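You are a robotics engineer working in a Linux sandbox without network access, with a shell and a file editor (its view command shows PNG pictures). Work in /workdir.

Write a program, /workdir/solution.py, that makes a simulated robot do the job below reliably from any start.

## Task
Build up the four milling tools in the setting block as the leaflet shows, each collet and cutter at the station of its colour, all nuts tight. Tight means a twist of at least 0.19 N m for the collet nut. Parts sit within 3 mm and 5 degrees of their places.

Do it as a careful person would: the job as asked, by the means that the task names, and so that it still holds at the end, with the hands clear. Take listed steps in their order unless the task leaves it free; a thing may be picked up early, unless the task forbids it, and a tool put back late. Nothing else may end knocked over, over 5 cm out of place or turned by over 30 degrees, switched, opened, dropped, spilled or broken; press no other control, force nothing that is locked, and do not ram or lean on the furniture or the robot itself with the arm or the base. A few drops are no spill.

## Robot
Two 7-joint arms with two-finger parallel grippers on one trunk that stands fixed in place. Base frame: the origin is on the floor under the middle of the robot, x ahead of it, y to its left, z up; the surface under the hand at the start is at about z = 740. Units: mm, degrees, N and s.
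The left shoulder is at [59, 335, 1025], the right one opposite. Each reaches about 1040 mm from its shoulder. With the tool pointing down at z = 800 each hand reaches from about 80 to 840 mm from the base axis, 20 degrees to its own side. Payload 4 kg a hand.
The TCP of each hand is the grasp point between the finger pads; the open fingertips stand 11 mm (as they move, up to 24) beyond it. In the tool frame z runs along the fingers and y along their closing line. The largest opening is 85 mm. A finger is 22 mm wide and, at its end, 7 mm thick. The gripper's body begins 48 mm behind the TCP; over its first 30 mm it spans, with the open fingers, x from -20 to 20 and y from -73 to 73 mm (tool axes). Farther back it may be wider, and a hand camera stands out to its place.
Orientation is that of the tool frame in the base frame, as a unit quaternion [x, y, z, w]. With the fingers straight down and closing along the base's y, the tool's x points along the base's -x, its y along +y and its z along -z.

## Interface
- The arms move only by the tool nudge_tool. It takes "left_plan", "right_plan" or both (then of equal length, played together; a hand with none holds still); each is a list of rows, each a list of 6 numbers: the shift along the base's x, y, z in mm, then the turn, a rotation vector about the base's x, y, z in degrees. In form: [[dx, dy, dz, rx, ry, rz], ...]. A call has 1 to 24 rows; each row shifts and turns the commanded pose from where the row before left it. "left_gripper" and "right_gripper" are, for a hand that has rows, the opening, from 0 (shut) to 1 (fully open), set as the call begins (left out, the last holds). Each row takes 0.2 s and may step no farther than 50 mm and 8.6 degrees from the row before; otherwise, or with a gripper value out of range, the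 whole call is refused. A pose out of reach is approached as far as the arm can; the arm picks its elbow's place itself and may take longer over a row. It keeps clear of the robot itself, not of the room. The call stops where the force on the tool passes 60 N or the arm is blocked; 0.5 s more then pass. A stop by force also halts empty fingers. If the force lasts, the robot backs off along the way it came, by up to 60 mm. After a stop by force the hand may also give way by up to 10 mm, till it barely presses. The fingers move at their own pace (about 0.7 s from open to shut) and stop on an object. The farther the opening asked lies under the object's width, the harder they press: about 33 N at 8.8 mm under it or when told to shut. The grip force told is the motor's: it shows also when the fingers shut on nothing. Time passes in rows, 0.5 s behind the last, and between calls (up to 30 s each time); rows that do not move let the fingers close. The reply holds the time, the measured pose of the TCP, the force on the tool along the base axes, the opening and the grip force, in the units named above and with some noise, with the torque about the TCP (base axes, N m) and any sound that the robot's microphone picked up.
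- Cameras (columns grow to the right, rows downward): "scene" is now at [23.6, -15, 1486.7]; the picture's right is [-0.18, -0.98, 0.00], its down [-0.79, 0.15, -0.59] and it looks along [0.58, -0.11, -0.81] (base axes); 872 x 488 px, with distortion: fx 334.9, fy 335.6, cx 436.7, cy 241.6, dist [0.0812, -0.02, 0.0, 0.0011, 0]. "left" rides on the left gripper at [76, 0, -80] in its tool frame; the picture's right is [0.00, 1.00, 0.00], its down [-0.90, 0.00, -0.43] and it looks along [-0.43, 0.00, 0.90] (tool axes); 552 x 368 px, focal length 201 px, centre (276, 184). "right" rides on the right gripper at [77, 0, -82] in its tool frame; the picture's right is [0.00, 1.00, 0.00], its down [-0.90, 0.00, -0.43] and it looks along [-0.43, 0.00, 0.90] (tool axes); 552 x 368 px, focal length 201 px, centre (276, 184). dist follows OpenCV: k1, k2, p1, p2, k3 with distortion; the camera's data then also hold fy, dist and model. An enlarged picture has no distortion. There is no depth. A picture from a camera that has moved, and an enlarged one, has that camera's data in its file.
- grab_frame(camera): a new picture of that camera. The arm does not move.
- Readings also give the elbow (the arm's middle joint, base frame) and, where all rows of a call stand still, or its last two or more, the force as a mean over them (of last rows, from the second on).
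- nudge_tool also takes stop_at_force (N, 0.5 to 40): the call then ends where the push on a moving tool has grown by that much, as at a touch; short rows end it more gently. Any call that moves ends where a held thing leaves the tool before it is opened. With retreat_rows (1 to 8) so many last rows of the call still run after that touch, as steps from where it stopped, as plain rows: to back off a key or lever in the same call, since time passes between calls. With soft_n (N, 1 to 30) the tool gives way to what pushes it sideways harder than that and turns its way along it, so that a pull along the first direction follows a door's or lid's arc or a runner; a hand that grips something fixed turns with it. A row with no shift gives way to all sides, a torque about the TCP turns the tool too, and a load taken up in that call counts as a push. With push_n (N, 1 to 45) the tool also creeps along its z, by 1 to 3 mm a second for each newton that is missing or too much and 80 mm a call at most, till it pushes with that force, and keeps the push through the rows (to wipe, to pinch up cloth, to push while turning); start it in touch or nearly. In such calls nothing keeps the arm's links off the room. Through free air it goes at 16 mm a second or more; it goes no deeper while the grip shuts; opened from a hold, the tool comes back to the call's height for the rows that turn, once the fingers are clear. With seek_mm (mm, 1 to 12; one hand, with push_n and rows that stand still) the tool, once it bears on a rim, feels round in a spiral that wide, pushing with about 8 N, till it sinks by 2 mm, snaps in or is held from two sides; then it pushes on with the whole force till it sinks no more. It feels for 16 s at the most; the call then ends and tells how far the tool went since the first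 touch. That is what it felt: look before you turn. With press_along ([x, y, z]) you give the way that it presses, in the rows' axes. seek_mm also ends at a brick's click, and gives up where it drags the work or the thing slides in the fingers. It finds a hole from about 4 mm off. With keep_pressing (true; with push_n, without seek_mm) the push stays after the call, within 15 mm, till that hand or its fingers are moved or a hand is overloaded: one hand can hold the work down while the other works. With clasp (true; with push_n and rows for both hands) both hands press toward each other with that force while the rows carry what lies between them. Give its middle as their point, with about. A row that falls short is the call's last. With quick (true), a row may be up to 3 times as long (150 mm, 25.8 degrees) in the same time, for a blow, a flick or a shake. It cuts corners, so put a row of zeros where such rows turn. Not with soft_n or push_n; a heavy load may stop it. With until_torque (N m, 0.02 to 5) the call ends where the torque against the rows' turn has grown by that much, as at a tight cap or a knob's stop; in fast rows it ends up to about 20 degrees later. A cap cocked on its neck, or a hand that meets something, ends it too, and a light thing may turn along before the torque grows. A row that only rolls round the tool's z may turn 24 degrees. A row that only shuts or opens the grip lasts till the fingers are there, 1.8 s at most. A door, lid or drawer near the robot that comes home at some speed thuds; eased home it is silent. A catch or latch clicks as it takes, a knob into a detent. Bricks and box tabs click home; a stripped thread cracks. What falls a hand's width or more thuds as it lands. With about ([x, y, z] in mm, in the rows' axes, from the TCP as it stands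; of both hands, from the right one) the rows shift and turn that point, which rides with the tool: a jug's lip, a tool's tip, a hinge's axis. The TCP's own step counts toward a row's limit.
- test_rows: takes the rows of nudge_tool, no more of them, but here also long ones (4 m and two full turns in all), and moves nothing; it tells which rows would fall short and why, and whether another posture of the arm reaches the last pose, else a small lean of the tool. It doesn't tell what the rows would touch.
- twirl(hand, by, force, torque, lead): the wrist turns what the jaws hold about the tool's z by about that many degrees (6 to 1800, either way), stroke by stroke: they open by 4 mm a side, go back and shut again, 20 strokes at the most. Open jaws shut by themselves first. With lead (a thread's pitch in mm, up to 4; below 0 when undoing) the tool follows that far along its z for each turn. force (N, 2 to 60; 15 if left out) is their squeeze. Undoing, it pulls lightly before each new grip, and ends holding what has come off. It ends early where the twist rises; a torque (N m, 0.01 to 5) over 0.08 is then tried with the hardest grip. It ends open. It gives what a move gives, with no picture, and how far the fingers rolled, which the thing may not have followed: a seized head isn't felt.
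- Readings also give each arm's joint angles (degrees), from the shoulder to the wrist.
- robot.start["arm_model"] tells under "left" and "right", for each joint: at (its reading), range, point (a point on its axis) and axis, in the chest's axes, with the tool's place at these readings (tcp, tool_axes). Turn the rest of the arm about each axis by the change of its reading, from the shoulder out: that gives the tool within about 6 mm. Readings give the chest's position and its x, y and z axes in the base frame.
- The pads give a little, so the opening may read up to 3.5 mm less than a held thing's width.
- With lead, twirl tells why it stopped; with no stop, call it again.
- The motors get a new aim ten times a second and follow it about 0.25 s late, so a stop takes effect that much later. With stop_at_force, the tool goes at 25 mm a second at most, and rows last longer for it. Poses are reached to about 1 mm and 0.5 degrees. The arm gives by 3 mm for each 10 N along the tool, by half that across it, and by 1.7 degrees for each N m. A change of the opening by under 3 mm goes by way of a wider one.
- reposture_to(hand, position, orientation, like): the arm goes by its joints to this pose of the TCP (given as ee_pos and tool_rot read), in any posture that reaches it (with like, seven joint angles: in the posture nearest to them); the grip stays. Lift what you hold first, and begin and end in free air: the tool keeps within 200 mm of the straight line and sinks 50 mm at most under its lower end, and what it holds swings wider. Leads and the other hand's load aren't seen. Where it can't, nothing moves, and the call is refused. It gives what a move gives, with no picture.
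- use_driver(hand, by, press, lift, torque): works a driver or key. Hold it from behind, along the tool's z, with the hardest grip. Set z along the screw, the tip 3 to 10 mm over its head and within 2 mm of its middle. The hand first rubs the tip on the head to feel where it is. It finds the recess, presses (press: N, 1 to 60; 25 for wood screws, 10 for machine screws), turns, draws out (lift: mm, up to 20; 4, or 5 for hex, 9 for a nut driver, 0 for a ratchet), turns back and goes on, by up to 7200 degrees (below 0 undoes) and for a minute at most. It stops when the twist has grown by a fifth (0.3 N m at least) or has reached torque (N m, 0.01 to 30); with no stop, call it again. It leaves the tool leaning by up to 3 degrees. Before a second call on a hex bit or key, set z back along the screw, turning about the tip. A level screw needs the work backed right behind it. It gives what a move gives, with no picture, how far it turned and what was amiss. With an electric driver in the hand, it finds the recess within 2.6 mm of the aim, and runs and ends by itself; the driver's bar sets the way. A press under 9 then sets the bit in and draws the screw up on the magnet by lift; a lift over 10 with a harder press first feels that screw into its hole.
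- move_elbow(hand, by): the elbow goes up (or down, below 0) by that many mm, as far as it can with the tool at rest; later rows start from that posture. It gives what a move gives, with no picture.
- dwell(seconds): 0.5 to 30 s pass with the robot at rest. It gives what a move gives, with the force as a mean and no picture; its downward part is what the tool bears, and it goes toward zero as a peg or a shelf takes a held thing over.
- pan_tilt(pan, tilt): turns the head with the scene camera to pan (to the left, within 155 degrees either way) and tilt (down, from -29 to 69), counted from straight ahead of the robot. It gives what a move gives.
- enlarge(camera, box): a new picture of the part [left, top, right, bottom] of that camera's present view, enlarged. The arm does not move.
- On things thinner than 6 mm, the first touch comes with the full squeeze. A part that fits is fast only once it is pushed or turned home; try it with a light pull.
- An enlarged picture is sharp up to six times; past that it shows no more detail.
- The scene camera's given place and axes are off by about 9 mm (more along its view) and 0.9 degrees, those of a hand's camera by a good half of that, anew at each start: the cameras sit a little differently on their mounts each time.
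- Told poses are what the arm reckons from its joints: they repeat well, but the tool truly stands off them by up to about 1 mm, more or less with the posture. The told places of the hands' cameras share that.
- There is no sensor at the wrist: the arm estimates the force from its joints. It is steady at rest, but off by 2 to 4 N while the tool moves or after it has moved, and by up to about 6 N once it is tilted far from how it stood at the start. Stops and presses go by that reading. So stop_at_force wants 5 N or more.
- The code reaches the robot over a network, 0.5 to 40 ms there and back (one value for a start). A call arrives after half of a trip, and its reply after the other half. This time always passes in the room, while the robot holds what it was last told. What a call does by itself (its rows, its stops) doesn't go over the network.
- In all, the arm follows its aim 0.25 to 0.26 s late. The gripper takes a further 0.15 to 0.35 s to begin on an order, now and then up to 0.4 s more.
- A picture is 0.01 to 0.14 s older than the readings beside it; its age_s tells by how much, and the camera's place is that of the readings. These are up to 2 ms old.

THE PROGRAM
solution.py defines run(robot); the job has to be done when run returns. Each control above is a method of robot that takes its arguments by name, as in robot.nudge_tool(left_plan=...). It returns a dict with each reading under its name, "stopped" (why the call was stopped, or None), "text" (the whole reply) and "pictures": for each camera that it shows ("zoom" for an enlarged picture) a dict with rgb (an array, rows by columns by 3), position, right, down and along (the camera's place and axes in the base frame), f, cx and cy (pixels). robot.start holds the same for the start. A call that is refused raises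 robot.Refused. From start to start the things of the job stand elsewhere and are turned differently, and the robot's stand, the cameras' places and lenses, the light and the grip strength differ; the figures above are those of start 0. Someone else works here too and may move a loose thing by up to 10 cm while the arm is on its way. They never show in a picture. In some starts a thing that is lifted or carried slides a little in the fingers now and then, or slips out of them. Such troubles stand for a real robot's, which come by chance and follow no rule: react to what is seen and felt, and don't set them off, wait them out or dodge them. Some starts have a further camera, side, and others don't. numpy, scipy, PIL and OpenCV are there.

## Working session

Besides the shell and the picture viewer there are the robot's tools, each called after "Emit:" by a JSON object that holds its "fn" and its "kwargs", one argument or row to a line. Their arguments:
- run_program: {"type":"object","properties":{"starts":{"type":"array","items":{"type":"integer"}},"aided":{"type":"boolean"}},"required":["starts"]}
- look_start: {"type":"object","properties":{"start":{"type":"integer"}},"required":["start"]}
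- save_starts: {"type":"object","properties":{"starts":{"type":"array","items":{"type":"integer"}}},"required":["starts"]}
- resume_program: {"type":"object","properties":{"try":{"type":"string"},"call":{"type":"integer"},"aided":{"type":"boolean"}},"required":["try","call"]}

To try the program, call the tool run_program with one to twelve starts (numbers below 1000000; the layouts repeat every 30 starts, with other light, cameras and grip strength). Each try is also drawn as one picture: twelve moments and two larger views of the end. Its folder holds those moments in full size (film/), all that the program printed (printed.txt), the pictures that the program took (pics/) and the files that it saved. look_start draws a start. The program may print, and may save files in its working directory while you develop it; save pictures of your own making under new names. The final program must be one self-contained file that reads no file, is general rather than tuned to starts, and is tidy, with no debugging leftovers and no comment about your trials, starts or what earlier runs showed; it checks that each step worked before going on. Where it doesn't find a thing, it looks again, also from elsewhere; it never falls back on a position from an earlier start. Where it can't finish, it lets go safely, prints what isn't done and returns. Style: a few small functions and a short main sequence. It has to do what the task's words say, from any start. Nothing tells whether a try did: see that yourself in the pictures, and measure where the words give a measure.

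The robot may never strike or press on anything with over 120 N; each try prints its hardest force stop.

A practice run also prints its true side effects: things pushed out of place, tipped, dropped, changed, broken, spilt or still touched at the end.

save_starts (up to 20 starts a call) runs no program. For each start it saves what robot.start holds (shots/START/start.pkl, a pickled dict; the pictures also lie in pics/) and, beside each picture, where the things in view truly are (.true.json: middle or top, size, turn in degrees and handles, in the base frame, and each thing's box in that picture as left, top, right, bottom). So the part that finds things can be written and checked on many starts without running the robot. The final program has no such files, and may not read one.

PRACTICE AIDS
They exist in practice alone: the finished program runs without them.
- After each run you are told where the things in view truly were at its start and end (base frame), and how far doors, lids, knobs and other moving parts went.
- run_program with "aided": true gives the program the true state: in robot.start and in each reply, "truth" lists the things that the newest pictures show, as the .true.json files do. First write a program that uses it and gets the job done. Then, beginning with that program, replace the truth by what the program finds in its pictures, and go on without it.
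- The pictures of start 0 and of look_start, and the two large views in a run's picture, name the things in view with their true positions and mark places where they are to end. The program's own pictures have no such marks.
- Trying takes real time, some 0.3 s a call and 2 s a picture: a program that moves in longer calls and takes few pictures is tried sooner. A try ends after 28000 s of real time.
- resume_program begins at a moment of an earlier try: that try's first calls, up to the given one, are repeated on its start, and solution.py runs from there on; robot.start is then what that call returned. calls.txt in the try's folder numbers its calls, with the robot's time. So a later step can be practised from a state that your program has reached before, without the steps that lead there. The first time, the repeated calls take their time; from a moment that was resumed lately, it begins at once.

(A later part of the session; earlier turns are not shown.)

```bash
cd /workdir && ls && wc -l p1_vision.py p2_find.py p3_arm.py p4_job.py && cat build.sh && cat p1_vision.py
```

```text
a.txt
a2.txt
a3.txt
b.txt
base.py
build.sh
cal003.npy
dbg.py
dev.py
e1.py
ed.py
ev.sh
exp.py
exp_j.py
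fingcal.npy
gl.py
hooks.py
last.sh
lg.sh
loads.pkl
ly.py
ly2.py
ly3.py
mock.py
mont.py
mounts.pkl
notight.py
p1.bak
p1_vision.py
p2.bak
p2_find.py
p3.bak
p3_arm.py
p4.bak
p4_job.py
pics
prof
prof.pkl
raw.sh
runs
rv.py
rv2.py
s003.pkl
s004.pkl
shapefit.py
shots
solution.py
start0
surveyonly.py
sv.py
t.py
t1.py
t10.py
t11.py
t12.py
t13.py
t14.py
t15.py
t16.py
t17.py
t2.py
t3.py
t4.py
t5.py
t6.py
t7.py
t8.py
t9.py
v
vt.py
  493 p1_vision.py
  114 p2_find.py
  239 p3_arm.py
  468 p4_job.py
 1314 total
cat p1_vision.py p2_find.py p3_arm.py p4_job.py > solution.py
for x in "$@"; do cat $x.py >> solution.py; done
python3 -c "import ast,sys; ast.parse(open('solution.py').read())" && wc -l solution.py
"""Builds up four milling tools in the setting block: holders, collets, cutters, then nuts.

Each hand camera is calibrated on its own finger pads. Parts are found, and measured on the bench,
in the fingers and in the block, by fitting their edges to the pictures. Units: mm, degrees, N.
"""
from dataclasses import dataclass, field, replace
from functools import lru_cache

import cv2
import numpy as np
from scipy import ndimage
from scipy.spatial.transform import Rotation

BENCH = 740.0
AREA, CELL = np.array([[180, 1060], [-920, 680]]), 4           # the part of the bench that is mapped, and its cells
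SIZES = {"red": 8, "blue": 10, "green": 12, "yellow": 14}      # the stations, from left to right
HUES = {"red": 0, "yellow": 50, "green": 135, "blue": 222}
UP = np.array([0.0, 0.0, 1.0])


class Trouble(Exception):
    """A step did not work out."""


class Lost(Trouble):
    """A part is not where it was thought to be."""


# ---------------------------------------------------------------- geometry

def turn(vector):
    return Rotation.from_rotvec(vector, degrees=True).as_matrix()


def turn_z(angle):
    return turn([0, 0, angle])


def rotvec(axes):
    return Rotation.from_matrix(axes).as_rotvec(degrees=True)


def wrap(angle, period=360):
    return (angle + period / 2) % period - period / 2


def upright(axes):
    return turn_z(heading(axes[:, 0]))


def heading(vector):
    return np.degrees(np.arctan2(vector[..., 1], vector[..., 0]))


def apart(a, b):
    return np.linalg.norm(a[..., :2] - b[..., :2], axis=-1)


def span(half, step):
    return np.arange(-int(half / step), int(half / step) + 1) * step


def grid(*axes):
    return np.stack(np.meshgrid(*axes, indexing="ij"), -1).reshape(-1, len(axes)).astype(float)


def line(a, b, count):
    """Edge samples, one to a row: a point and the edge's direction there."""
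    a, b = np.array(a, float), np.array(b, float)
    points = a + (np.arange(count)[:, None] + 0.5) / count * (b - a)
    return np.c_[points, np.tile((b - a) / np.linalg.norm(b - a), (count, 1))]


@lru_cache(None)
def ring(radius, z, flat=np.inf):
    a = np.linspace(0, 2 * np.pi, int(20 + 1.6 * radius), endpoint=False)
    x, y = radius * np.cos(a), radius * np.sin(a)
    edge = np.c_[x, np.clip(y, -flat, flat), z + 0 * a, -np.sin(a), np.cos(a), 0 * a]
    edge[abs(y) > flat, 3:] = [1, 0, 0]
    return edge


def rectangle(x0, x1, half, z):
    corners = [x0, -half, z], [x1, -half, z], [x1, half, z], [x0, half, z]
    return np.vstack([line(corners[i - 1], corners[i], 7) for i in range(4)])


def moved(edge, place, axes=np.eye(3)):
    return np.c_[edge[:, :3] @ axes.T + place, edge[:, 3:] @ axes.T]


# ---------------------------------------------------------------- the things of the job

@dataclass
class Shape:
    """A turned part, with z running from its foot along its axis."""
    profile: list           # (radius, z) of the outside, from foot to top
    rings: list             # (radius, z) of the circular edges; then the distance of their flats, if they have any
    paint: list             # (radius, z) of circles that have the part's colour
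    holds: tuple            # z at which the fingers take it; then other z that will do to shift it as it lies
    floor: float            # lowest z that the fingertips may come to
    bore: float = 0.0
    flat: float = np.inf
    side_rings: list = ()   # further circular edges, which show when it lies
    groove: list = ()       # dark circles by which it is known when it lies

    @property
    def height(self):
        return self.profile[-1][1]

    @property
    def width(self):
        return 2 * self.radius(self.holds[0])

    def radius(self, z):
        r, at = np.array(self.profile).T
        return np.interp(z, at, r, left=-1, right=-1)

    def inside(self, q):
        rho = np.hypot(q[..., 0], q[..., 1])
        return (rho < self.radius(q[..., 2]) - 0.2) & (rho > self.bore + 0.2) & (abs(q[..., 1]) < self.flat - 0.2)

    def skin(self):
        """Samples all over the outside."""
        circles = [(self.radius(z), z, self.flat) for z in np.arange(0, self.height, 1.5)]
        return np.vstack([ring(*circle) for circle in circles + self.rings])

    def outline(self, eye, lying):
        """The circles, and the flanks as seen from the eye."""
        edges = [ring(*circle) for circle in [*self.rings, *self.side_rings * lying]]
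        for (r0, z0), (r1, z1) in zip(self.profile, self.profile[1:]):
            cosine = (r0 + (eye[2] - z0) * (r1 - r0) / (z1 - z0)) / np.hypot(*eye[:2])
            if z1 - z0 > 5 and abs(cosine) < 0.9 and r0 < self.flat:
                for a in np.arctan2(eye[1], eye[0]) + np.arccos(cosine) * np.array([-1, 1]):
                    c, s = np.cos(a), np.sin(a)
                    edges.append(line([r0 * c, r0 * s, z0], [r1 * c, r1 * s, z1], int((z1 - z0) / 2.5)))
        return np.vstack(edges)


class BlockShape:
    """The setting block, from the middle of its top; the labels lie toward -x."""
    stations = {colour: np.array([0, 114.0 - 76 * i, 0]) for i, colour in enumerate(SIZES)}
    label = np.array([-48.5, 0, -29.75])
    height, holds, paint = 39.0, (0,), [(23, 0)]

    def inside(self, q):
        return (abs(q[..., 0]) < 34) & (abs(q[..., 1]) < 150) & (q[..., 2] < -3)

    def outline(self, eye, lying):
        station = np.vstack([ring(20.7, 0), ring(19.2, -1.8), rectangle(-59.15, -37.85, 30.15, self.label[2]),
                             line([-35.1, 15, 0], [-35.1, 61, 0], 8), line([35.1, 15, 0], [35.1, 61, 0], 8)])
        return np.vstack([moved(station, place) for place in self.stations.values()])


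BLOCK = BlockShape()
HOLDER = Shape([(17.9, 0), (19.1, 25.4), (26, 25.5), (26, 43.2), (25.3, 44.1), (16, 44.2), (16, 80), (15.2, 81)],
               [(26, 25.5, 22), (26.1, 31.3, 22.1), (26, 37, 22), (25.3, 44.2, 21.3), (16, 44.4), (15.2, 80.8), (13.3, 80.8)],
               paint=[(14.3, 81), (20, 44.3)], holds=(66, 11), floor=47, bore=13.3, flat=22,
               side_rings=[(17.4, 0), (16, 66.5)], groove=[(26, 34.2, 22)])
NUT = Shape([(19.9, 0), (19.9, 20), (16.1, 26)], [(19.9, 0), (16.1, 26), (9, 26)],
            paint=[(19.9, 14), (18.5, 22.3)], holds=(14,), floor=3, bore=9)


def collet(size):
    return Shape([(9.6, 0), (12.4, 24.3), (12.4, 33.3), (10.7, 37)],
                 [(9.6, 0), (12.4, 24.3), (12.4, 33.3), (10.7, 37), (size / 2 + 1.75, 37), (size / 2 + 0.2, 35.6)],
                 paint=[(12.4, 29), (9.8, 37)], holds=(29, 12), floor=21, bore=size / 2 + 1)


def cutter(size):
    r = size / 2
    return Shape([(r, 0), (r, 79), (r - 2, 84)], [(r, 0), (r, 43.5), (r, 50.5)],
                 paint=[(r, 47), (r, 45), (r, 49)], holds=(70, 42, 14), floor=50, side_rings=[(r / 2, 84)])


@dataclass(eq=False)
class Thing:
    kind: str
    colour: str
    shape: Shape
    place: np.ndarray = None
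    axes: np.ndarray = field(default_factory=lambda: np.eye(3))
    sunk: float = -np.inf    # so much of its foot stands hidden in a rack
    keyed: bool = False     # as a goal: its turn about its axis matters
    hold: int = 0           # which of the shape's holds is used

    @property
    def middle(self):
        return self.point(self.shape.height / 2)

    @property
    def held_spot(self):
        return self.point(self.shape.holds[self.hold])

    @property
    def width(self):
        return 2 * self.shape.radius(self.shape.holds[self.hold])

    @property
    def opening(self):
        """How wide the fingers open for it."""
        return self.width + (9 if self.lies else 14)

    @property
    def hull(self):
        return np.vstack([moved(ring(r, z), self.place, self.axes)[:, :3] for r, z in self.shape.profile])

    @property
    def lies(self):
        return bool(abs(self.axes[2, 2]) < 0.7)

    @property
    def paint(self):
        """The colour by which it is known, and the circles that have it."""
        return ("black", self.shape.groove) if self.lies and self.shape.groove else (self.colour, self.shape.paint)

    def like(self, other):
        return (self.kind, self.colour) == (other.kind, other.colour)

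    def rests_like(self, other):
        return np.linalg.norm(self.middle - other.middle) < 8 and self.axes[:, 2] @ other.axes[:, 2] > 0.8

    def clashes(self, other):
        """Whether the two would take up the same room."""
        return apart(self.middle, other.middle) < (14 if self.lies or other.lies else 26)

    def point(self, z):
        return self.place + z * self.axes[:, 2]

    def local(self, points):
        return (points - self.place) @ self.axes

    def carried(self, shift, rotation, centre):
        return replace(self, place=centre + shift + rotation @ (self.place - centre), axes=rotation @ self.axes)

    def turned(self, vector, z):
        """Turned by this rotation vector about the point at z on its axis."""
        return self.carried(0, turn(vector), self.point(z))

    def hides(self, points, eye):
        way = (eye - points) / np.linalg.norm(eye - points, axis=1, keepdims=True)
        path = self.local(points)[:, None] + np.r_[0.6:6:0.9, 7:130:3][:, None] * (way @ self.axes)[:, None]
        return self.shape.inside(path).any(1)

    def in_sight(self, edge, view, others):
        edge = moved(edge[edge[:, 2] >= self.sunk], self.place, self.axes)
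        edge = edge[view.shows(edge[:, :3])]
        for thing in {self, *others}:
            edge = edge[~thing.hides(edge[:, :3], view.eye)]
        return edge

    def edges(self, view, others=()):
        hole = [ring(self.shape.width / 2 + 1.5, self.sunk)] if self.sunk > 0 else []
        return self.in_sight(np.vstack([self.shape.outline(self.local(view.eye), self.lies), *hole]), view, others)

    def painted(self, view, others=(), shifts=np.zeros(3)):
        """The share of its coloured surface that has that colour in the view, were it shifted so."""
        colour, circles = self.paint
        spots = self.in_sight(np.vstack([ring(*circle) for circle in circles]), view, others)
        return view.sample(view.masks()[colour], spots[:, :3] + shifts[..., None, :]).sum(-1) / max(len(spots), 1)


# ---------------------------------------------------------------- pictures

class View:
    """A picture with its camera's pose, corrected by the mount's error (shift and turn)."""

    def __init__(self, picture, mount, bench_colour, fingers=()):
        self.rgb, self.f = picture["rgb"], picture["f"]
        self.centre = np.array([picture["cx"], picture["cy"]]) - 0.5
        axes = Rotation.from_matrix(np.array([picture[k] for k in ("right", "down", "along")]).T).as_matrix()
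        self.eye = np.array(picture["position"]) + axes @ mount[:3]
        self.axes = axes @ turn(mount[3:])
        self.bench_colour = np.float32(bench_colour)
        self.clear = np.pad(np.ones(np.subtract(self.rgb.shape[:2], 6), np.uint8), 3)
        for corners in fingers:
            cv2.fillConvexPoly(self.clear, cv2.convexHull(np.int32(self.pixel(corners))), 0)

    def pixel(self, points):
        q = (points - self.eye) @ self.axes
        return self.centre + self.f * q[..., :2] / np.maximum(q[..., 2:], 1)

    def on_level(self, pixels, z):
        """Where these pixels lie at this height, if that is over the mapped part of the bench."""
        rays = np.c_[(pixels - self.centre) / self.f, np.ones(len(pixels))] @ self.axes.T
        points = self.eye + rays * (z - self.eye[2]) / np.minimum(rays[:, 2:], -0.01)
        return points[((points[:, :2] > AREA[:, 0]) & (points[:, :2] < AREA[:, 1])).all(1)]

    def scale(self, points):
        """Pixels per mm at the middle of these points."""
        return self.f / max((np.atleast_2d(points)[:, :3].mean(0) - self.eye) @ self.axes[:, 2], 30)

    def shows(self, points):
        return self.sample(self.clear, points) > 0

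    def sample(self, image, points):
        """The image's values at these points' pixels; zero outside the picture."""
        at = np.rint(self.pixel(points)).astype(int)
        inside = ((at >= 0) & (at < image.shape[1::-1])).all(-1)
        at[~inside] = 0
        values = image[at[..., 1], at[..., 0]]
        values[~inside] = 0
        return values

    @lru_cache(8)
    def masks(self):
        """The pixels of each colour, judged against the bench's."""
        balanced = cv2.GaussianBlur(np.float32(self.rgb), (0, 0), 0.7) / self.bench_colour
        hue, saturation, value = cv2.split(cv2.cvtColor(balanced, cv2.COLOR_RGB2HSV))
        bench = ndimage.binary_opening((saturation < 0.08) & (value > 0.55) & (value < 1.3), np.ones((4, 4)))
        masks = {"bench": bench, "steel": ~bench & (saturation < 0.35) & (value > 0.6), "black": value < 0.65}
        for name, middle in HUES.items():
            masks[name] = (abs(wrap(hue - middle)) < 25) & (saturation > 0.33) & (value > 0.3)
        return {name: mask & (self.clear > 0) for name, mask in masks.items()}

    @lru_cache(8)
    def smoothed(self, blur):
        return cv2.GaussianBlur(16 * np.sqrt(np.float32(self.rgb)), (0, 0), blur)

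    @lru_cache(12)
    def directions(self, blur):
        """Edge normals as complex numbers of twice their angle; near length 1 where the edge is clear."""
        x, y = (cv2.Sobel(self.smoothed(blur), -1, *order) * (blur / 8) for order in ((1, 0), (0, 1)))
        xx, yy, xy = (np.einsum("ijk,ijk->ij", a, b) for a, b in ((x, x), (y, y), (x, y)))
        return (xx - yy + 2j * xy) / (xx + yy + 12)

    def normals(self, edge):
        along = self.pixel(edge[:, :3] + 0.05 * edge[:, 3:]) - self.pixel(edge[:, :3])
        return along[:, ::-1] * [1, -1] / (np.linalg.norm(along, axis=1, keepdims=True) + 1e-9)

    def agreement(self, edge, shifts, blur):
        """For each shift and sample, how well one of the picture's edges runs along it: 1 at best."""
        if not len(edge):
            return np.zeros((len(shifts), 0))
        image = self.directions(round(max(1.0, blur * self.scale(edge)) * 2) / 2)
        normal = np.complex64(self.normals(edge) @ [1, -1j])
        return np.vstack([(self.sample(image, edge[:, :3] + some[:, None]) * normal ** 2).real
                          for some in np.array_split(shifts, len(shifts) // 1000 + 1)])

    def nearest_edges(self, edge, reach):
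        """Across each sample, the picture's edge within reach (mm): its pixel, normal and whether it is there."""
        reach = max(2, round(reach * self.scale(edge)))
        steps = span(reach + 1, 0.5)
        start, normal = self.pixel(edge[:, :3]), self.normals(edge)
        path = (start[:, None] + steps[:, None] * normal[:, None]).astype(np.float32)
        strip = cv2.remap(self.smoothed(0.9), path[..., 0], path[..., 1], cv2.INTER_CUBIC, borderMode=cv2.BORDER_REPLICATE)
        slope = np.linalg.norm(strip[:, 2:] - strip[:, :-2], axis=2)
        before, here, after = slope[:, :-2], slope[:, 1:-1], slope[:, 2:]
        peaks = np.sqrt(here) * (here >= before) * (here >= after) * np.exp(-(steps[2:-2] / reach) ** 2)
        best = np.arange(len(edge)), peaks.argmax(1)
        bend = np.minimum(before - 2 * here + after, -1e-6)[best]
        offset = steps[2:-2][best[1]] + np.clip((before - after)[best] / bend / 4, -0.5, 0.5)
        there = (peaks[best] > 0) & (here[best] > 3.5) & self.shows(edge[:, :3])
        return start + offset[:, None] * normal, normal, there


def best_shifts(sights, reach, step, frame, bonus=lambda shifts: 0):
    """The shifts along the frame's axes at which the edges lie best, the best first. sights pairs views with edges."""
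    spans = [span(half, step) for half in reach]
    shifts = grid(*spans) @ frame.T
    each = np.hstack([view.agreement(edge, shifts, step / 2) for view, edge in sights])
    scores = each.sum(1) / (each.shape[1] + 1) + bonus(shifts)
    peaks = scores == ndimage.maximum_filter(scores.reshape([len(steps) for steps in spans]), 3).ravel()
    return list(shifts[peaks][np.argsort(-scores[peaks])])


def match(sights, blur=0.3):
    """How well the pictures bear out these edges, the worst stretches counting most: 1 at best."""
    each = np.concatenate([view.agreement(edge, np.zeros((1, 3)), blur)[0] for view, edge in sights])
    pieces = np.sort([piece.sum() / (len(piece) + 1) for piece in np.array_split(each, 12)])
    return np.average(pieces, weights=np.linspace(1, 0.1, 12))


def fit(sights, centre, errors, reaches, frame=np.eye(3)):
    """The shift, and the turn about the centre, that lay the edges on their pictures.

    errors holds the likely size of the shift along the frame's x, y, z and of the turn about them.
    """
    sights = [(view, edge) for view, edge in sights if len(edge)]
    x, unit = np.zeros(6), np.eye(6)

    def motion(x):
        return frame @ (x * errors)[:3], turn(frame @ (x * errors)[3:])

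    def shifted(edge, x):
        shift, rotation = motion(x)
        return moved(moved(edge, -centre), centre + shift, rotation)

    def misses(x):
        return np.concatenate([((view.pixel(shifted(edge, x)[:, :3]) - at) * normal).sum(1)[there] / view.scale(edge)
                               for (view, edge), (at, normal, there) in zip(sights, found)])

    for reach in reaches if sights else ():
        found = [view.nearest_edges(shifted(edge, x), reach) for view, edge in sights]
        slopes = (np.array([misses(x + 0.01 * step) for step in unit]) - misses(x)).T / 0.01
        for _ in range(3):
            miss = misses(x)
            weight = 1 / (miss ** 2 + (reach / 3) ** 2) / 3
            x = x - np.linalg.solve(slopes.T * weight @ slopes + unit, slopes.T * weight @ miss + x)
    return motion(x)


def looks(part, view):
    """Points on the part's outside, in its own frame, and the view's edge directions there."""
    skin = part.in_sight(part.shape.skin(), view, ())[:, :3]
    return part.local(skin), view.sample(view.directions(1), skin)


def recognise(guess, known_looks, view, shifts):
    """The guess at the shift at which its edges, its colour and its known looks fit the view best, after its score."""
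    skin, was = known_looks
    now = view.sample(view.directions(1) * view.clear, guess.place + skin @ guess.axes.T + shifts[:, None])
    edge = guess.edges(view)
    scores = ((now @ was.conj()).real / np.sqrt((abs(now) ** 2).sum(1) * (abs(was) ** 2).sum() + 1)
              + view.agreement(edge, shifts, 0.3).sum(1) / (len(edge) + 10) + guess.painted(view, (), shifts) / 4)
    return scores.max(), replace(guess, place=guess.place + shifts[scores.argmax()])


def fingertip(width):
    """How far the fingertips stand beyond the TCP at this opening."""
    return np.interp(width, [30, 45, 60, 72, 85], [23.4, 22.1, 19.2, 15.7, 10.57])


def finger_boxes(width):
    """The corners of boxes round each finger's pad, back and links, in the tool frame."""
    tip, y = fingertip(width), width / 2
    boxes = [(11, y, y + 7, tip - 38, tip), (9, y + 5, y + 14, tip - 45, tip - 11), (15, y + 6, min(73, y + 48), -60, tip - 42)]
    return [grid((-x, x), (side * y0, side * y1), (z0, z1)) for x, y0, y1, z0, z1 in boxes for side in (1, -1)]


def pad_edges():
    """Edges of the two pads of the wide open fingers, in the tool frame."""
    tip, edges = fingertip(85), []
    for side in (1, -1):
        face, inner, outer = side * 42.8, side * 44.37, side * 49.43
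        edges += [line([11, y, tip - 4], [11, y, tip - 36], 14) for y in (inner, outer)]
        edges += [line([-11, face, tip - 5], [-11, face, tip - 25], 10),
                  line([11, inner, tip - 37.6], [11, outer, tip - 37.6], 6),
                  line([8.65, inner, tip], [8.65, outer - side, tip], 6),
                  line([7, face, tip], [-7, face, tip], 8)]
    return np.vstack(edges)


def mount_error(views, place, axes):
    """The camera's error on its mount, from an uncorrected view of each wide open finger; and the fit's quality."""
    pads = moved(pad_edges(), place, axes)
    eye, camera, shift = views[0].eye, views[0].axes, np.zeros(3)

    def sights(edge):
        return list(zip(views, np.split(edge, 2)))

    for reach, step in (((16, 16, 28), 1.2), ((1.6, 1.6, 2.8), 0.35)):
        shift = shift + best_shifts(sights(moved(pads, shift)), reach, step, camera)[0]
    pads = moved(pads, shift)
    more, rotation = fit(sights(pads), eye, [3, 3, 3, 0.4, 0.4, 0.4], (0.6, 0.4, 0.3, 0.2, 0.2))
    quality = match(sights(moved(moved(pads, -eye), eye + more, rotation)), 0.1)
    return np.r_[-(shift + rotation.T @ more) @ camera, rotvec(rotation.T) @ camera], quality


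def measure(things, views, reach, errors, others=(), twist=0, frame=np.eye(3)):
    """The things as fitted to the views, moved as one, and the fit's quality.

    They are sought within reach along the frame's axes, and turned by up to twist about the first one's axis.
    Where the views leave it open, they stay near where they were thought to be.
    """
    def sights(group):
        return [(view, np.vstack([thing.edges(view, [*others, *group]) for thing in group])) for view in views]

    def carried(group, shift, rotation=np.eye(3)):
        return [thing.carried(shift, rotation, group[0].held_spot) for thing in group]

    def paint(group, shifts=np.zeros(3)):
        return group[0].painted(views[0], [*others, *group], shifts) / 4

    def likely(group, reach, step):
        return best_shifts(sights(group), reach, step, frame, lambda shifts: paint(group, shifts))

    def fitted(group):
        group = carried(group, likely(group, np.minimum(reach, 1), 0.5)[0])
        if twist:
            turns = {angle: carried(group, 0, turn(angle * group[0].axes[:, 2])) for angle in span(twist, max(twist / 12, 2))}
            group = turns[max(turns, key=lambda angle: match(sights(turns[angle]), 0.6) - abs(angle) / twist / 30)]
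        for reaches in ((1.2, 0.8), (0.6, 0.5, 0.4)):
            group = carried(group, *fit(sights(group), group[0].held_spot, errors, reaches, frame))
        return group, match(sights(group), 0.5)

    def merit(result):
        group, quality = result
        away = np.linalg.norm(group[0].held_spot - things[0].held_spot)
        return quality + paint(group) - min(away, 4) / 60

    shifts = likely(things, reach, 1.5)[:4]
    return max((fitted(carried(things, shift)) for shift in ([0] + shifts if max(reach) > 3 else shifts[:1])), key=merit)
```

```bash
cd /workdir && cat p2_find.py
```

```text
# ---------------------------------------------------------------- finding things

def bench_spots(step, z):
    return grid(np.arange(*AREA[0], step), np.arange(*AREA[1], step), [z])


def as_map(values, step=CELL):
    return values.reshape(len(np.arange(*AREA[0], step)), -1)


def find_block(views):
    """The block, found by its row of four coloured labels; or None."""
    spots = bench_spots(CELL, BENCH + BLOCK.height + BLOCK.label[2])
    coloured = np.any([view.sample(np.dstack([view.masks()[colour] for colour in SIZES]), spots) for view in views], 0)
    shares = [ndimage.uniform_filter(as_map(1.0 * seen), (20 // CELL, 60 // CELL)) for seen in coloured.T]
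    best, block = 2.0, None
    for yaw in span(45, 1.5):
        score = sum(ndimage.shift(share, -(turn_z(yaw) @ station)[:2] / CELL, order=1)
                    for share, station in zip(shares, BLOCK.stations.values()))
        if score.max() > best:
            best = score.max()
            block = Thing("block", "steel", BLOCK, spots[score.argmax()] - turn_z(yaw) @ BLOCK.label, turn_z(yaw))
    if block:
        views = sorted(views, key=lambda view: -len(block.edges(view)) * view.scale(block.place))[:4]
        for reach in (9, 3):
            [block], quality = measure([block], views, (reach, reach, 0), [3, 3, 0, 0, 0, 1], twist=reach / 2)
        return block if quality > 0.15 else None


@lru_cache(2)
def patches(view, colour, width):
    """The pixels at and around patches of this colour that are not too large for a part of this width."""
    mask = view.masks()[colour].astype(np.uint8)
    limit = int((1.5 * width + 15) * view.f / (view.eye[2] - BENCH - 40))
    if colour in HUES:
        _, labels, sizes, _ = cv2.connectedComponentsWithStats(mask)
        mask = mask * (sizes[:, 2:4].max(1) < limit)[labels]
    if colour == "black":
        mask = cv2.morphologyEx(mask, cv2.MORPH_TOPHAT, np.ones((limit, limit)))
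    return 2 * np.argwhere(cv2.dilate(mask, np.ones((13, 13)))[::2, ::2])[:, ::-1]


def evidence(view, part, others, blur):
    return match([(view, part.edges(view, others))], blur) * np.sqrt(part.painted(view, others))


def guesses(view, part, block):
    """Scored guesses at where the view shows the part, turned as it is and at its height."""
    colour, [(radius, z, *_), *_] = part.paint
    mark = z * part.axes[:, 2] + 0.8 * radius * part.lies * UP
    spots = view.on_level(patches(view, colour, part.shape.width * (colour == part.colour)), part.place[2] + mark[2])
    spots = spots[np.unique(spots // 2 @ [1000, 1, 0], return_index=True)[1]]
    cells = spots // 40 @ [1000, 1, 0]
    for cell in np.unique(cells):
        feet = spots[cells == cell] - mark
        edge = replace(part, place=feet.mean(0)).edges(view)
        scores = view.agreement(edge, feet - feet.mean(0), 1.2).sum(1) / (20 + len(edge))
        guess = replace(part, place=feet[scores.argmax()])
        if scores.max() > 0.1 and (abs(block.local(guess.middle)[:2]) > (62, 165)).any():
            yield evidence(view, guess, [block], 1.2), guess


def sightings(view, rests, block):
    """The best guesses in the view, each fitted and scored. rests holds the part in each way that it may be resting."""
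    tried = []
    for score, guess in sorted((hit for rest in rests for hit in guesses(view, rest, block)), key=lambda hit: -hit[0]):
        if score > 0.06 and len(tried) < 5 + len(rests) // 8 and not any(guess.rests_like(other) for other in tried):
            tried.append(guess)
            swing = 6 * guess.lies
            [guess], _ = measure([guess], [view], (2, 2, 0), [2, 2, 0.5, swing / 2, swing / 2, 3 + swing], [block],
                                 twist=90 * (guess.kind == "holder"))
            yield evidence(view, guess, [block], 0.6), guess, view.eye


def search(views, wanted, block):
    """Where the views show the wanted parts, the surest first. A second viewpoint that agrees makes a find surer."""
    hits = sorted((hit for view in views for rests in wanted for hit in sightings(view, rests, block)), key=lambda hit: -hit[0])
    found = []
    for score, part, eye in hits:
        if all(apart(part.middle, other.middle) > 20 for _, other in found if other.like(part)):
            second = [more for more, other, elsewhere in hits
                      if other.like(part) and other.rests_like(part) and apart(eye, elsewhere) > 50]
            found.append((score + max(second, default=0) / 2, part))
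    return sorted(found, key=lambda hit: -hit[0])


def standing(part):
    """The part at the height at which it would stand: a cutter in its rack, a collet in a rack or not."""
    foot = {"cutter": 4, "collet": 2}.get(part.kind, 0)
    return replace(part, place=(BENCH + foot) * UP, axes=np.eye(3), sunk=24 if part.kind == "cutter" else -np.inf)


def lying(part):
    """The part in each way that it may lie on the bench."""
    shape, r = part.shape, part.shape.radius(0)
    levels = {"holder": [(23, 0), (17, 18)], "collet": [(r, 6.5)], "cutter": [(r, 0), (r + 28, 0)], "nut": [(r, 0)]}
    rests = [replace(part, place=(BENCH + height) * UP, axes=turn_z(yaw) @ turn([0, 90 - slope, 0]) @ turn_z(90), sunk=-np.inf)
             for height, slope in levels[part.kind] for yaw in range(0, 360, 15)]
    if part.kind == "nut":
        rests.append(replace(part, place=(BENCH + shape.height) * UP, axes=turn([180, 0, 0])))
    return rests


def clutter_map(views):
    """For each cell of the bench, how high something may stand on it: no view shows bare bench through it."""
    hidden, heights, bare = True, 0.0, [view.masks()["bench"] for view in views]
    for z in range(0, 260, 10):
        spots = bench_spots(CELL, BENCH + z)
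        hidden &= ~np.any([view.sample(mask, spots) for view, mask in zip(views, bare)], 0)
        heights = heights + 10 * as_map(hidden)
    taken = ndimage.binary_opening(heights > 0, np.ones((3, 3)))
    return BENCH + taken * np.clip(heights, 25, 25 + 2.5 * CELL * np.maximum(ndimage.distance_transform_edt(taken) - 2, 0))
```

```bash
cd /workdir && cat p3_arm.py
```

```text
# ---------------------------------------------------------------- the arms
# A pose is [x, y, z, yaw, tilt]. The closing line stays level; the fingers point down, swung by tilt
# toward the heading yaw, which is also the camera's side.

STILL = [[0.0] * 6]
THREAD, TIGHT = 1.5, 0.35       # the nuts' pitch, and the twist (N m) that they are given
HOME_JOINTS = [-20, 25, 0, 90, 0, 55, 20]


def tool_axes(yaw, tilt):
    angles = np.stack([yaw, np.negative(tilt)], -1)
    return Rotation.from_euler("ZY", angles, degrees=True).as_matrix() * [1, -1, -1]


def raised(pose, by):
    return pose + [0, 0, by, 0, 0]


def viewpoint(x, y, yaw, tilt):
    return np.array([x, y, min(1000, 1020 - 1.3 * tilt), yaw, tilt])


def lean(axis, yaw):
    """The tilt at which a hand with this yaw would point straight down the axis."""
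    yaw = np.radians(yaw)
    return np.degrees(np.arctan2(-axis[0] * np.cos(yaw) - axis[1] * np.sin(yaw), axis[2]))


class Arm:
    def __init__(self, robot, name):
        self.robot, self.name, self.side = robot, name, 1 if name == "left" else -1
        self.shoulder = np.array([59.0, 335 * self.side, 1025])
        self.home = np.array([450.0, 600 * self.side, 1000, 0, 15])
        self.reading = robot.start
        self.mount, self.bench_colour = np.zeros(6), np.ones(3)
        self.load = None        # the part in the fingers, in the tool frame
        self.first_load = self.load_looks = None        # how that part sat, and how it looked, when it was gripped
        self.lens = View(robot.start["pictures"][name], self.mount, self.bench_colour)
        self.lens.eye, self.lens.axes = (self.lens.eye - self.place) @ self.axes, self.axes.T @ self.lens.axes

    def read(self, what):
        return np.array(self.reading[f"{self.name}_{what}"], float)

    @property
    def place(self):
        return self.read("ee_pos")

    @property
    def axes(self):
        return Rotation.from_quat(self.read("tool_rot")).as_matrix()

    @property
    def width(self):
        return float(self.read("grip_width"))

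    @property
    def pose(self):
        roughly = heading(self.place - self.shoulder) - self.side * (self.read("joint angles")[6] + 20)
        yaw = roughly + wrap(heading(self.axes[:, 1]) + 90 - roughly)
        return np.r_[self.place, yaw, lean(-self.axes[:, 2], yaw)]

    @property
    def wound_up(self):
        """Whether the arm has drifted into a posture that leaves its joints little room."""
        joints = self.read("joint angles")
        return joints[1] < 0 or abs(joints[[0, 2, 4]]).max() > 90

    def strain(self, poses):
        """How awkward these poses are for the arm; about 10 at its limits."""
        way = tool_axes(poses[:, 3], poses[:, 4])[:, :, 2]
        wrist = poses[:, :3] - 310 * way - self.shoulder
        reach = np.linalg.norm(wrist, axis=1)
        inward = -(way * wrist)[:, :2].sum(1) / np.hypot(*wrist[:, :2].T)
        roll = poses[:, 3] - heading(wrist) + 20 * self.side
        return ((np.maximum(reach - 660, 0) / 30) ** 3 + (np.maximum(330 - reach, 0) / 30) ** 3
                + (np.maximum(inward, 0) / 0.2) ** 3 + (roll / 200) ** 2 + (roll / 125) ** 8)

    # -- moving

    def nudge(self, rows, opening=None, **options):
        if opening is not None:
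            options[self.name + "_gripper"] = float(np.clip(opening / 85, 0, 1))
        for first in range(0, len(rows), 24):
            options[self.name + "_plan"] = np.array(rows[first:first + 24], float).tolist()
            self.reading = self.robot.nudge_tool(**options)
            if self.reading["stopped"]:
                break
        if self.load and self.width < self.load.width - 4:
            lost, self.load = self.load, None
            raise Trouble(f"the {lost.kind} slipped out of the fingers")
        return self.reading["stopped"]

    def rows_to(self, poses, step=42.0, swing=7.0):
        rows, place, axes, start = [], self.place, self.axes, self.pose
        for end in poses:
            count = int(max(np.linalg.norm((end - start)[:3]) / step, np.linalg.norm((end - start)[3:]) / swing)) + 1
            for pose in np.linspace(start, end, count + 1)[1:]:
                rows.append(np.r_[pose[:3] - place, rotvec(tool_axes(*pose[3:]) @ axes.T)])
                place, axes = pose[:3], tool_axes(*pose[3:])
            rows, start = rows + STILL, end
        return rows

    def reaches(self, poses):
        rows = np.array(self.rows_to(poses, 400, 60))
        verdict = self.robot.test_rows(**{self.name + "_plan": rows[rows.any(1)].tolist()})
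        return f"{self.name} hand would fall short" not in verdict

    def move(self, *poses, opening=None):
        stopped = self.nudge(self.rows_to(poses), opening)
        if stopped or np.linalg.norm(self.place - poses[-1][:3]) > 12:
            raise Trouble(f"the {self.name} arm did not get to its place ({stopped})")

    def settle(self, target, within, point=np.zeros(3)):
        """Corrects the small misses of the arm, until this point of the tool frame is over the target."""
        for _ in range(4):
            miss = target - self.place - self.axes @ point
            if np.hypot(*miss[:2]) < within and abs(miss[2]) < 1.5:
                break
            self.nudge([np.r_[0.7 * miss, 0, 0, 0]])

    def lower(self, by, step=4.0, force=9):
        """Goes down gently; tells whether something was touched on the way."""
        count = int(max(by, 0) / step) + 1
        return bool(self.nudge([[0, 0, -by / count, 0, 0, 0]] * count, stop_at_force=force))

    def grip(self, opening):
        self.nudge(STILL, opening)

    def let_go(self):
        self.load = None
        self.grip(self.width + 12)

    def screw(self):
        """Turns what is between the fingers clockwise until it is tight. Tells why it stopped."""
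        for _ in range(4):
            self.reading = self.robot.twirl(hand=self.name, by=1800, lead=THREAD, torque=TIGHT)
            if self.reading["stopped"]:
                break
        return self.reading["stopped"] or ""

    def unwind(self, pose):
        """Goes to the pose by the joints, in the arm's usual posture."""
        orientation = Rotation.from_matrix(tool_axes(*pose[3:])).as_quat().tolist()
        self.reading = self.robot.reposture_to(hand=self.name, position=pose[:3].tolist(), orientation=orientation,
                                               like=HOME_JOINTS)

    # -- the part in the fingers

    def take_on(self, part):
        self.load = replace(part, place=(part.place - self.place) @ self.axes, axes=self.axes.T @ part.axes, sunk=-np.inf)

    def note_grip(self, part):
        """Notes how the part sits, and how it looks, now that the fingers have centred it."""
        self.take_on(part)
        self.load.place[1] -= self.load.held_spot[1]
        self.first_load = self.load
        self.load_looks = looks(replace(self.held, sunk=part.sunk), self.look_at([self.held], 22))

    def in_base(self, load):
        return replace(load, place=self.place + self.axes @ load.place, axes=self.axes @ load.axes)

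    @property
    def held(self):
        return self.in_base(self.load)

    def check_load(self):
        """Measures how the part sits in the fingers. It may have slid down; if that does not explain the view, swung."""
        first = self.in_base(self.first_load)
        view, frame = self.look_at([first], 22), turn_z(self.pose[3])

        def best(swings, play):
            shifts = grid(span(play, 0.75), span(0.5, 0.5), span(1, 1)) @ frame.T
            guesses = [first.carried(-slide * UP, turn(swing * self.axes[:, 1]), first.held_spot)
                       for swing in swings for slide in range(0, 27, 3)]
            return max((recognise(guess, self.load_looks, view, shifts) for guess in guesses), key=lambda scored: scored[0])

        score, guess = best([0], 0.75)
        if score < 0.8:
            swung_score, swung = best(span(45, 3), 7.5)
            guess = swung if swung_score > score + 0.3 else guess
        [seen], quality = measure([guess], [view], (1.5, 0, 1.5), [1, 0.3, 1, 0.3, 1, 4], (), 8 * (first.kind == "holder"), frame)
        self.take_on(seen if quality > 0.25 else guess)

    def pose_for(self, goal, yaw):
        """The pose, near this yaw, that brings the held part to the goal."""
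        axis = self.load.axes[:, 2]
        tilt = wrap(np.degrees(np.arctan2(axis[0], -axis[2])) + lean(goal.axes[:, 2], yaw))
        if goal.keyed:
            yaw += wrap(heading(goal.axes[:, 0]) - heading(tool_axes(yaw, tilt) @ self.load.axes[:, 0]), 180)
        return np.r_[goal.place - tool_axes(yaw, tilt) @ self.load.place, yaw, tilt]

    # -- looking

    def picture(self, box, masked=True):
        picture = self.robot.enlarge(camera=self.name, box=[int(side) for side in box])["pictures"]["zoom"]
        fingers = [corners @ self.axes.T + self.place for corners in finger_boxes(self.width)]
        return View(picture, self.mount, self.bench_colour, fingers if masked else ())

    def close_up(self, points, margin, masked=True):
        """An enlarged view of these points and so many mm around them."""
        local = (points - self.place) @ self.axes
        at, size = self.lens.pixel(local), np.array(self.lens.rgb.shape[1::-1])
        zoom = ((np.ptp(at, axis=0) + 2 * margin * self.lens.scale(local)) / size).max()
        half = size * np.clip(zoom, 1 / 6, 1) / 2
        middle = np.clip((at.min(0) + at.max(0)) / 2, half, size - half)
        return self.picture([*(middle - half), *(middle + half)], masked)

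    def look_at(self, things, margin=10):
        return self.close_up(np.vstack([thing.hull for thing in things]), margin)

    def viewpoints(self, place):
        """Two poses from which the camera sees the bench around this place: from above, and at a slant."""
        distance, way = apart(place, self.shoulder), heading(place - self.shoulder)
        outs = np.clip(distance - np.array([80, 220]), [400, 490], 660)
        return [viewpoint(*(self.shoulder + turn_z(way + aside) @ [out, 0, 0])[:2], way, np.clip((distance - out - 15) / 4.3, 0, 48))
                for aside, out in zip((-7, 7), outs)]

    def scan(self):
        """A wide view, and enlarged views of its part that the fingers leave free."""
        size = np.tile(self.lens.rgb.shape[1::-1], 2)
        wide = self.picture(size * [0, 0, 1, 1])
        spots = grid(span(220, 8) + 540, span(500, 8) - 130, [BENCH])
        wide.bench_colour = self.bench_colour = np.float32(np.median(wide.sample(wide.rgb, spots[wide.shows(spots)]), axis=0))
        return wide, [self.picture(size * [u, v, u + 0.42, v + 0.42]) for u in (0.12, 0.46) for v in (0.02, 0.24)]

    def calibrate(self):
        """Finds how the camera sits on its mount, from the pads of the open fingers."""
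        for x in (550, 620, 480):
            self.move(np.array([x, 300 * self.side, 1000, 0, 25]), opening=85)
            pads = moved(pad_edges(), self.place, self.axes)[:, :3]
            views = [self.close_up(pad, 9, masked=False) for pad in np.split(pads, 2)]
            mount, quality = mount_error(views, self.place, self.axes)
            if quality > 0.15:
                self.mount = mount
                self.lens.eye, self.lens.axes = self.lens.eye + self.lens.axes @ mount[:3], self.lens.axes @ turn(mount[3:])
                return
        raise Trouble(f"the {self.name} camera does not show its fingers")
```

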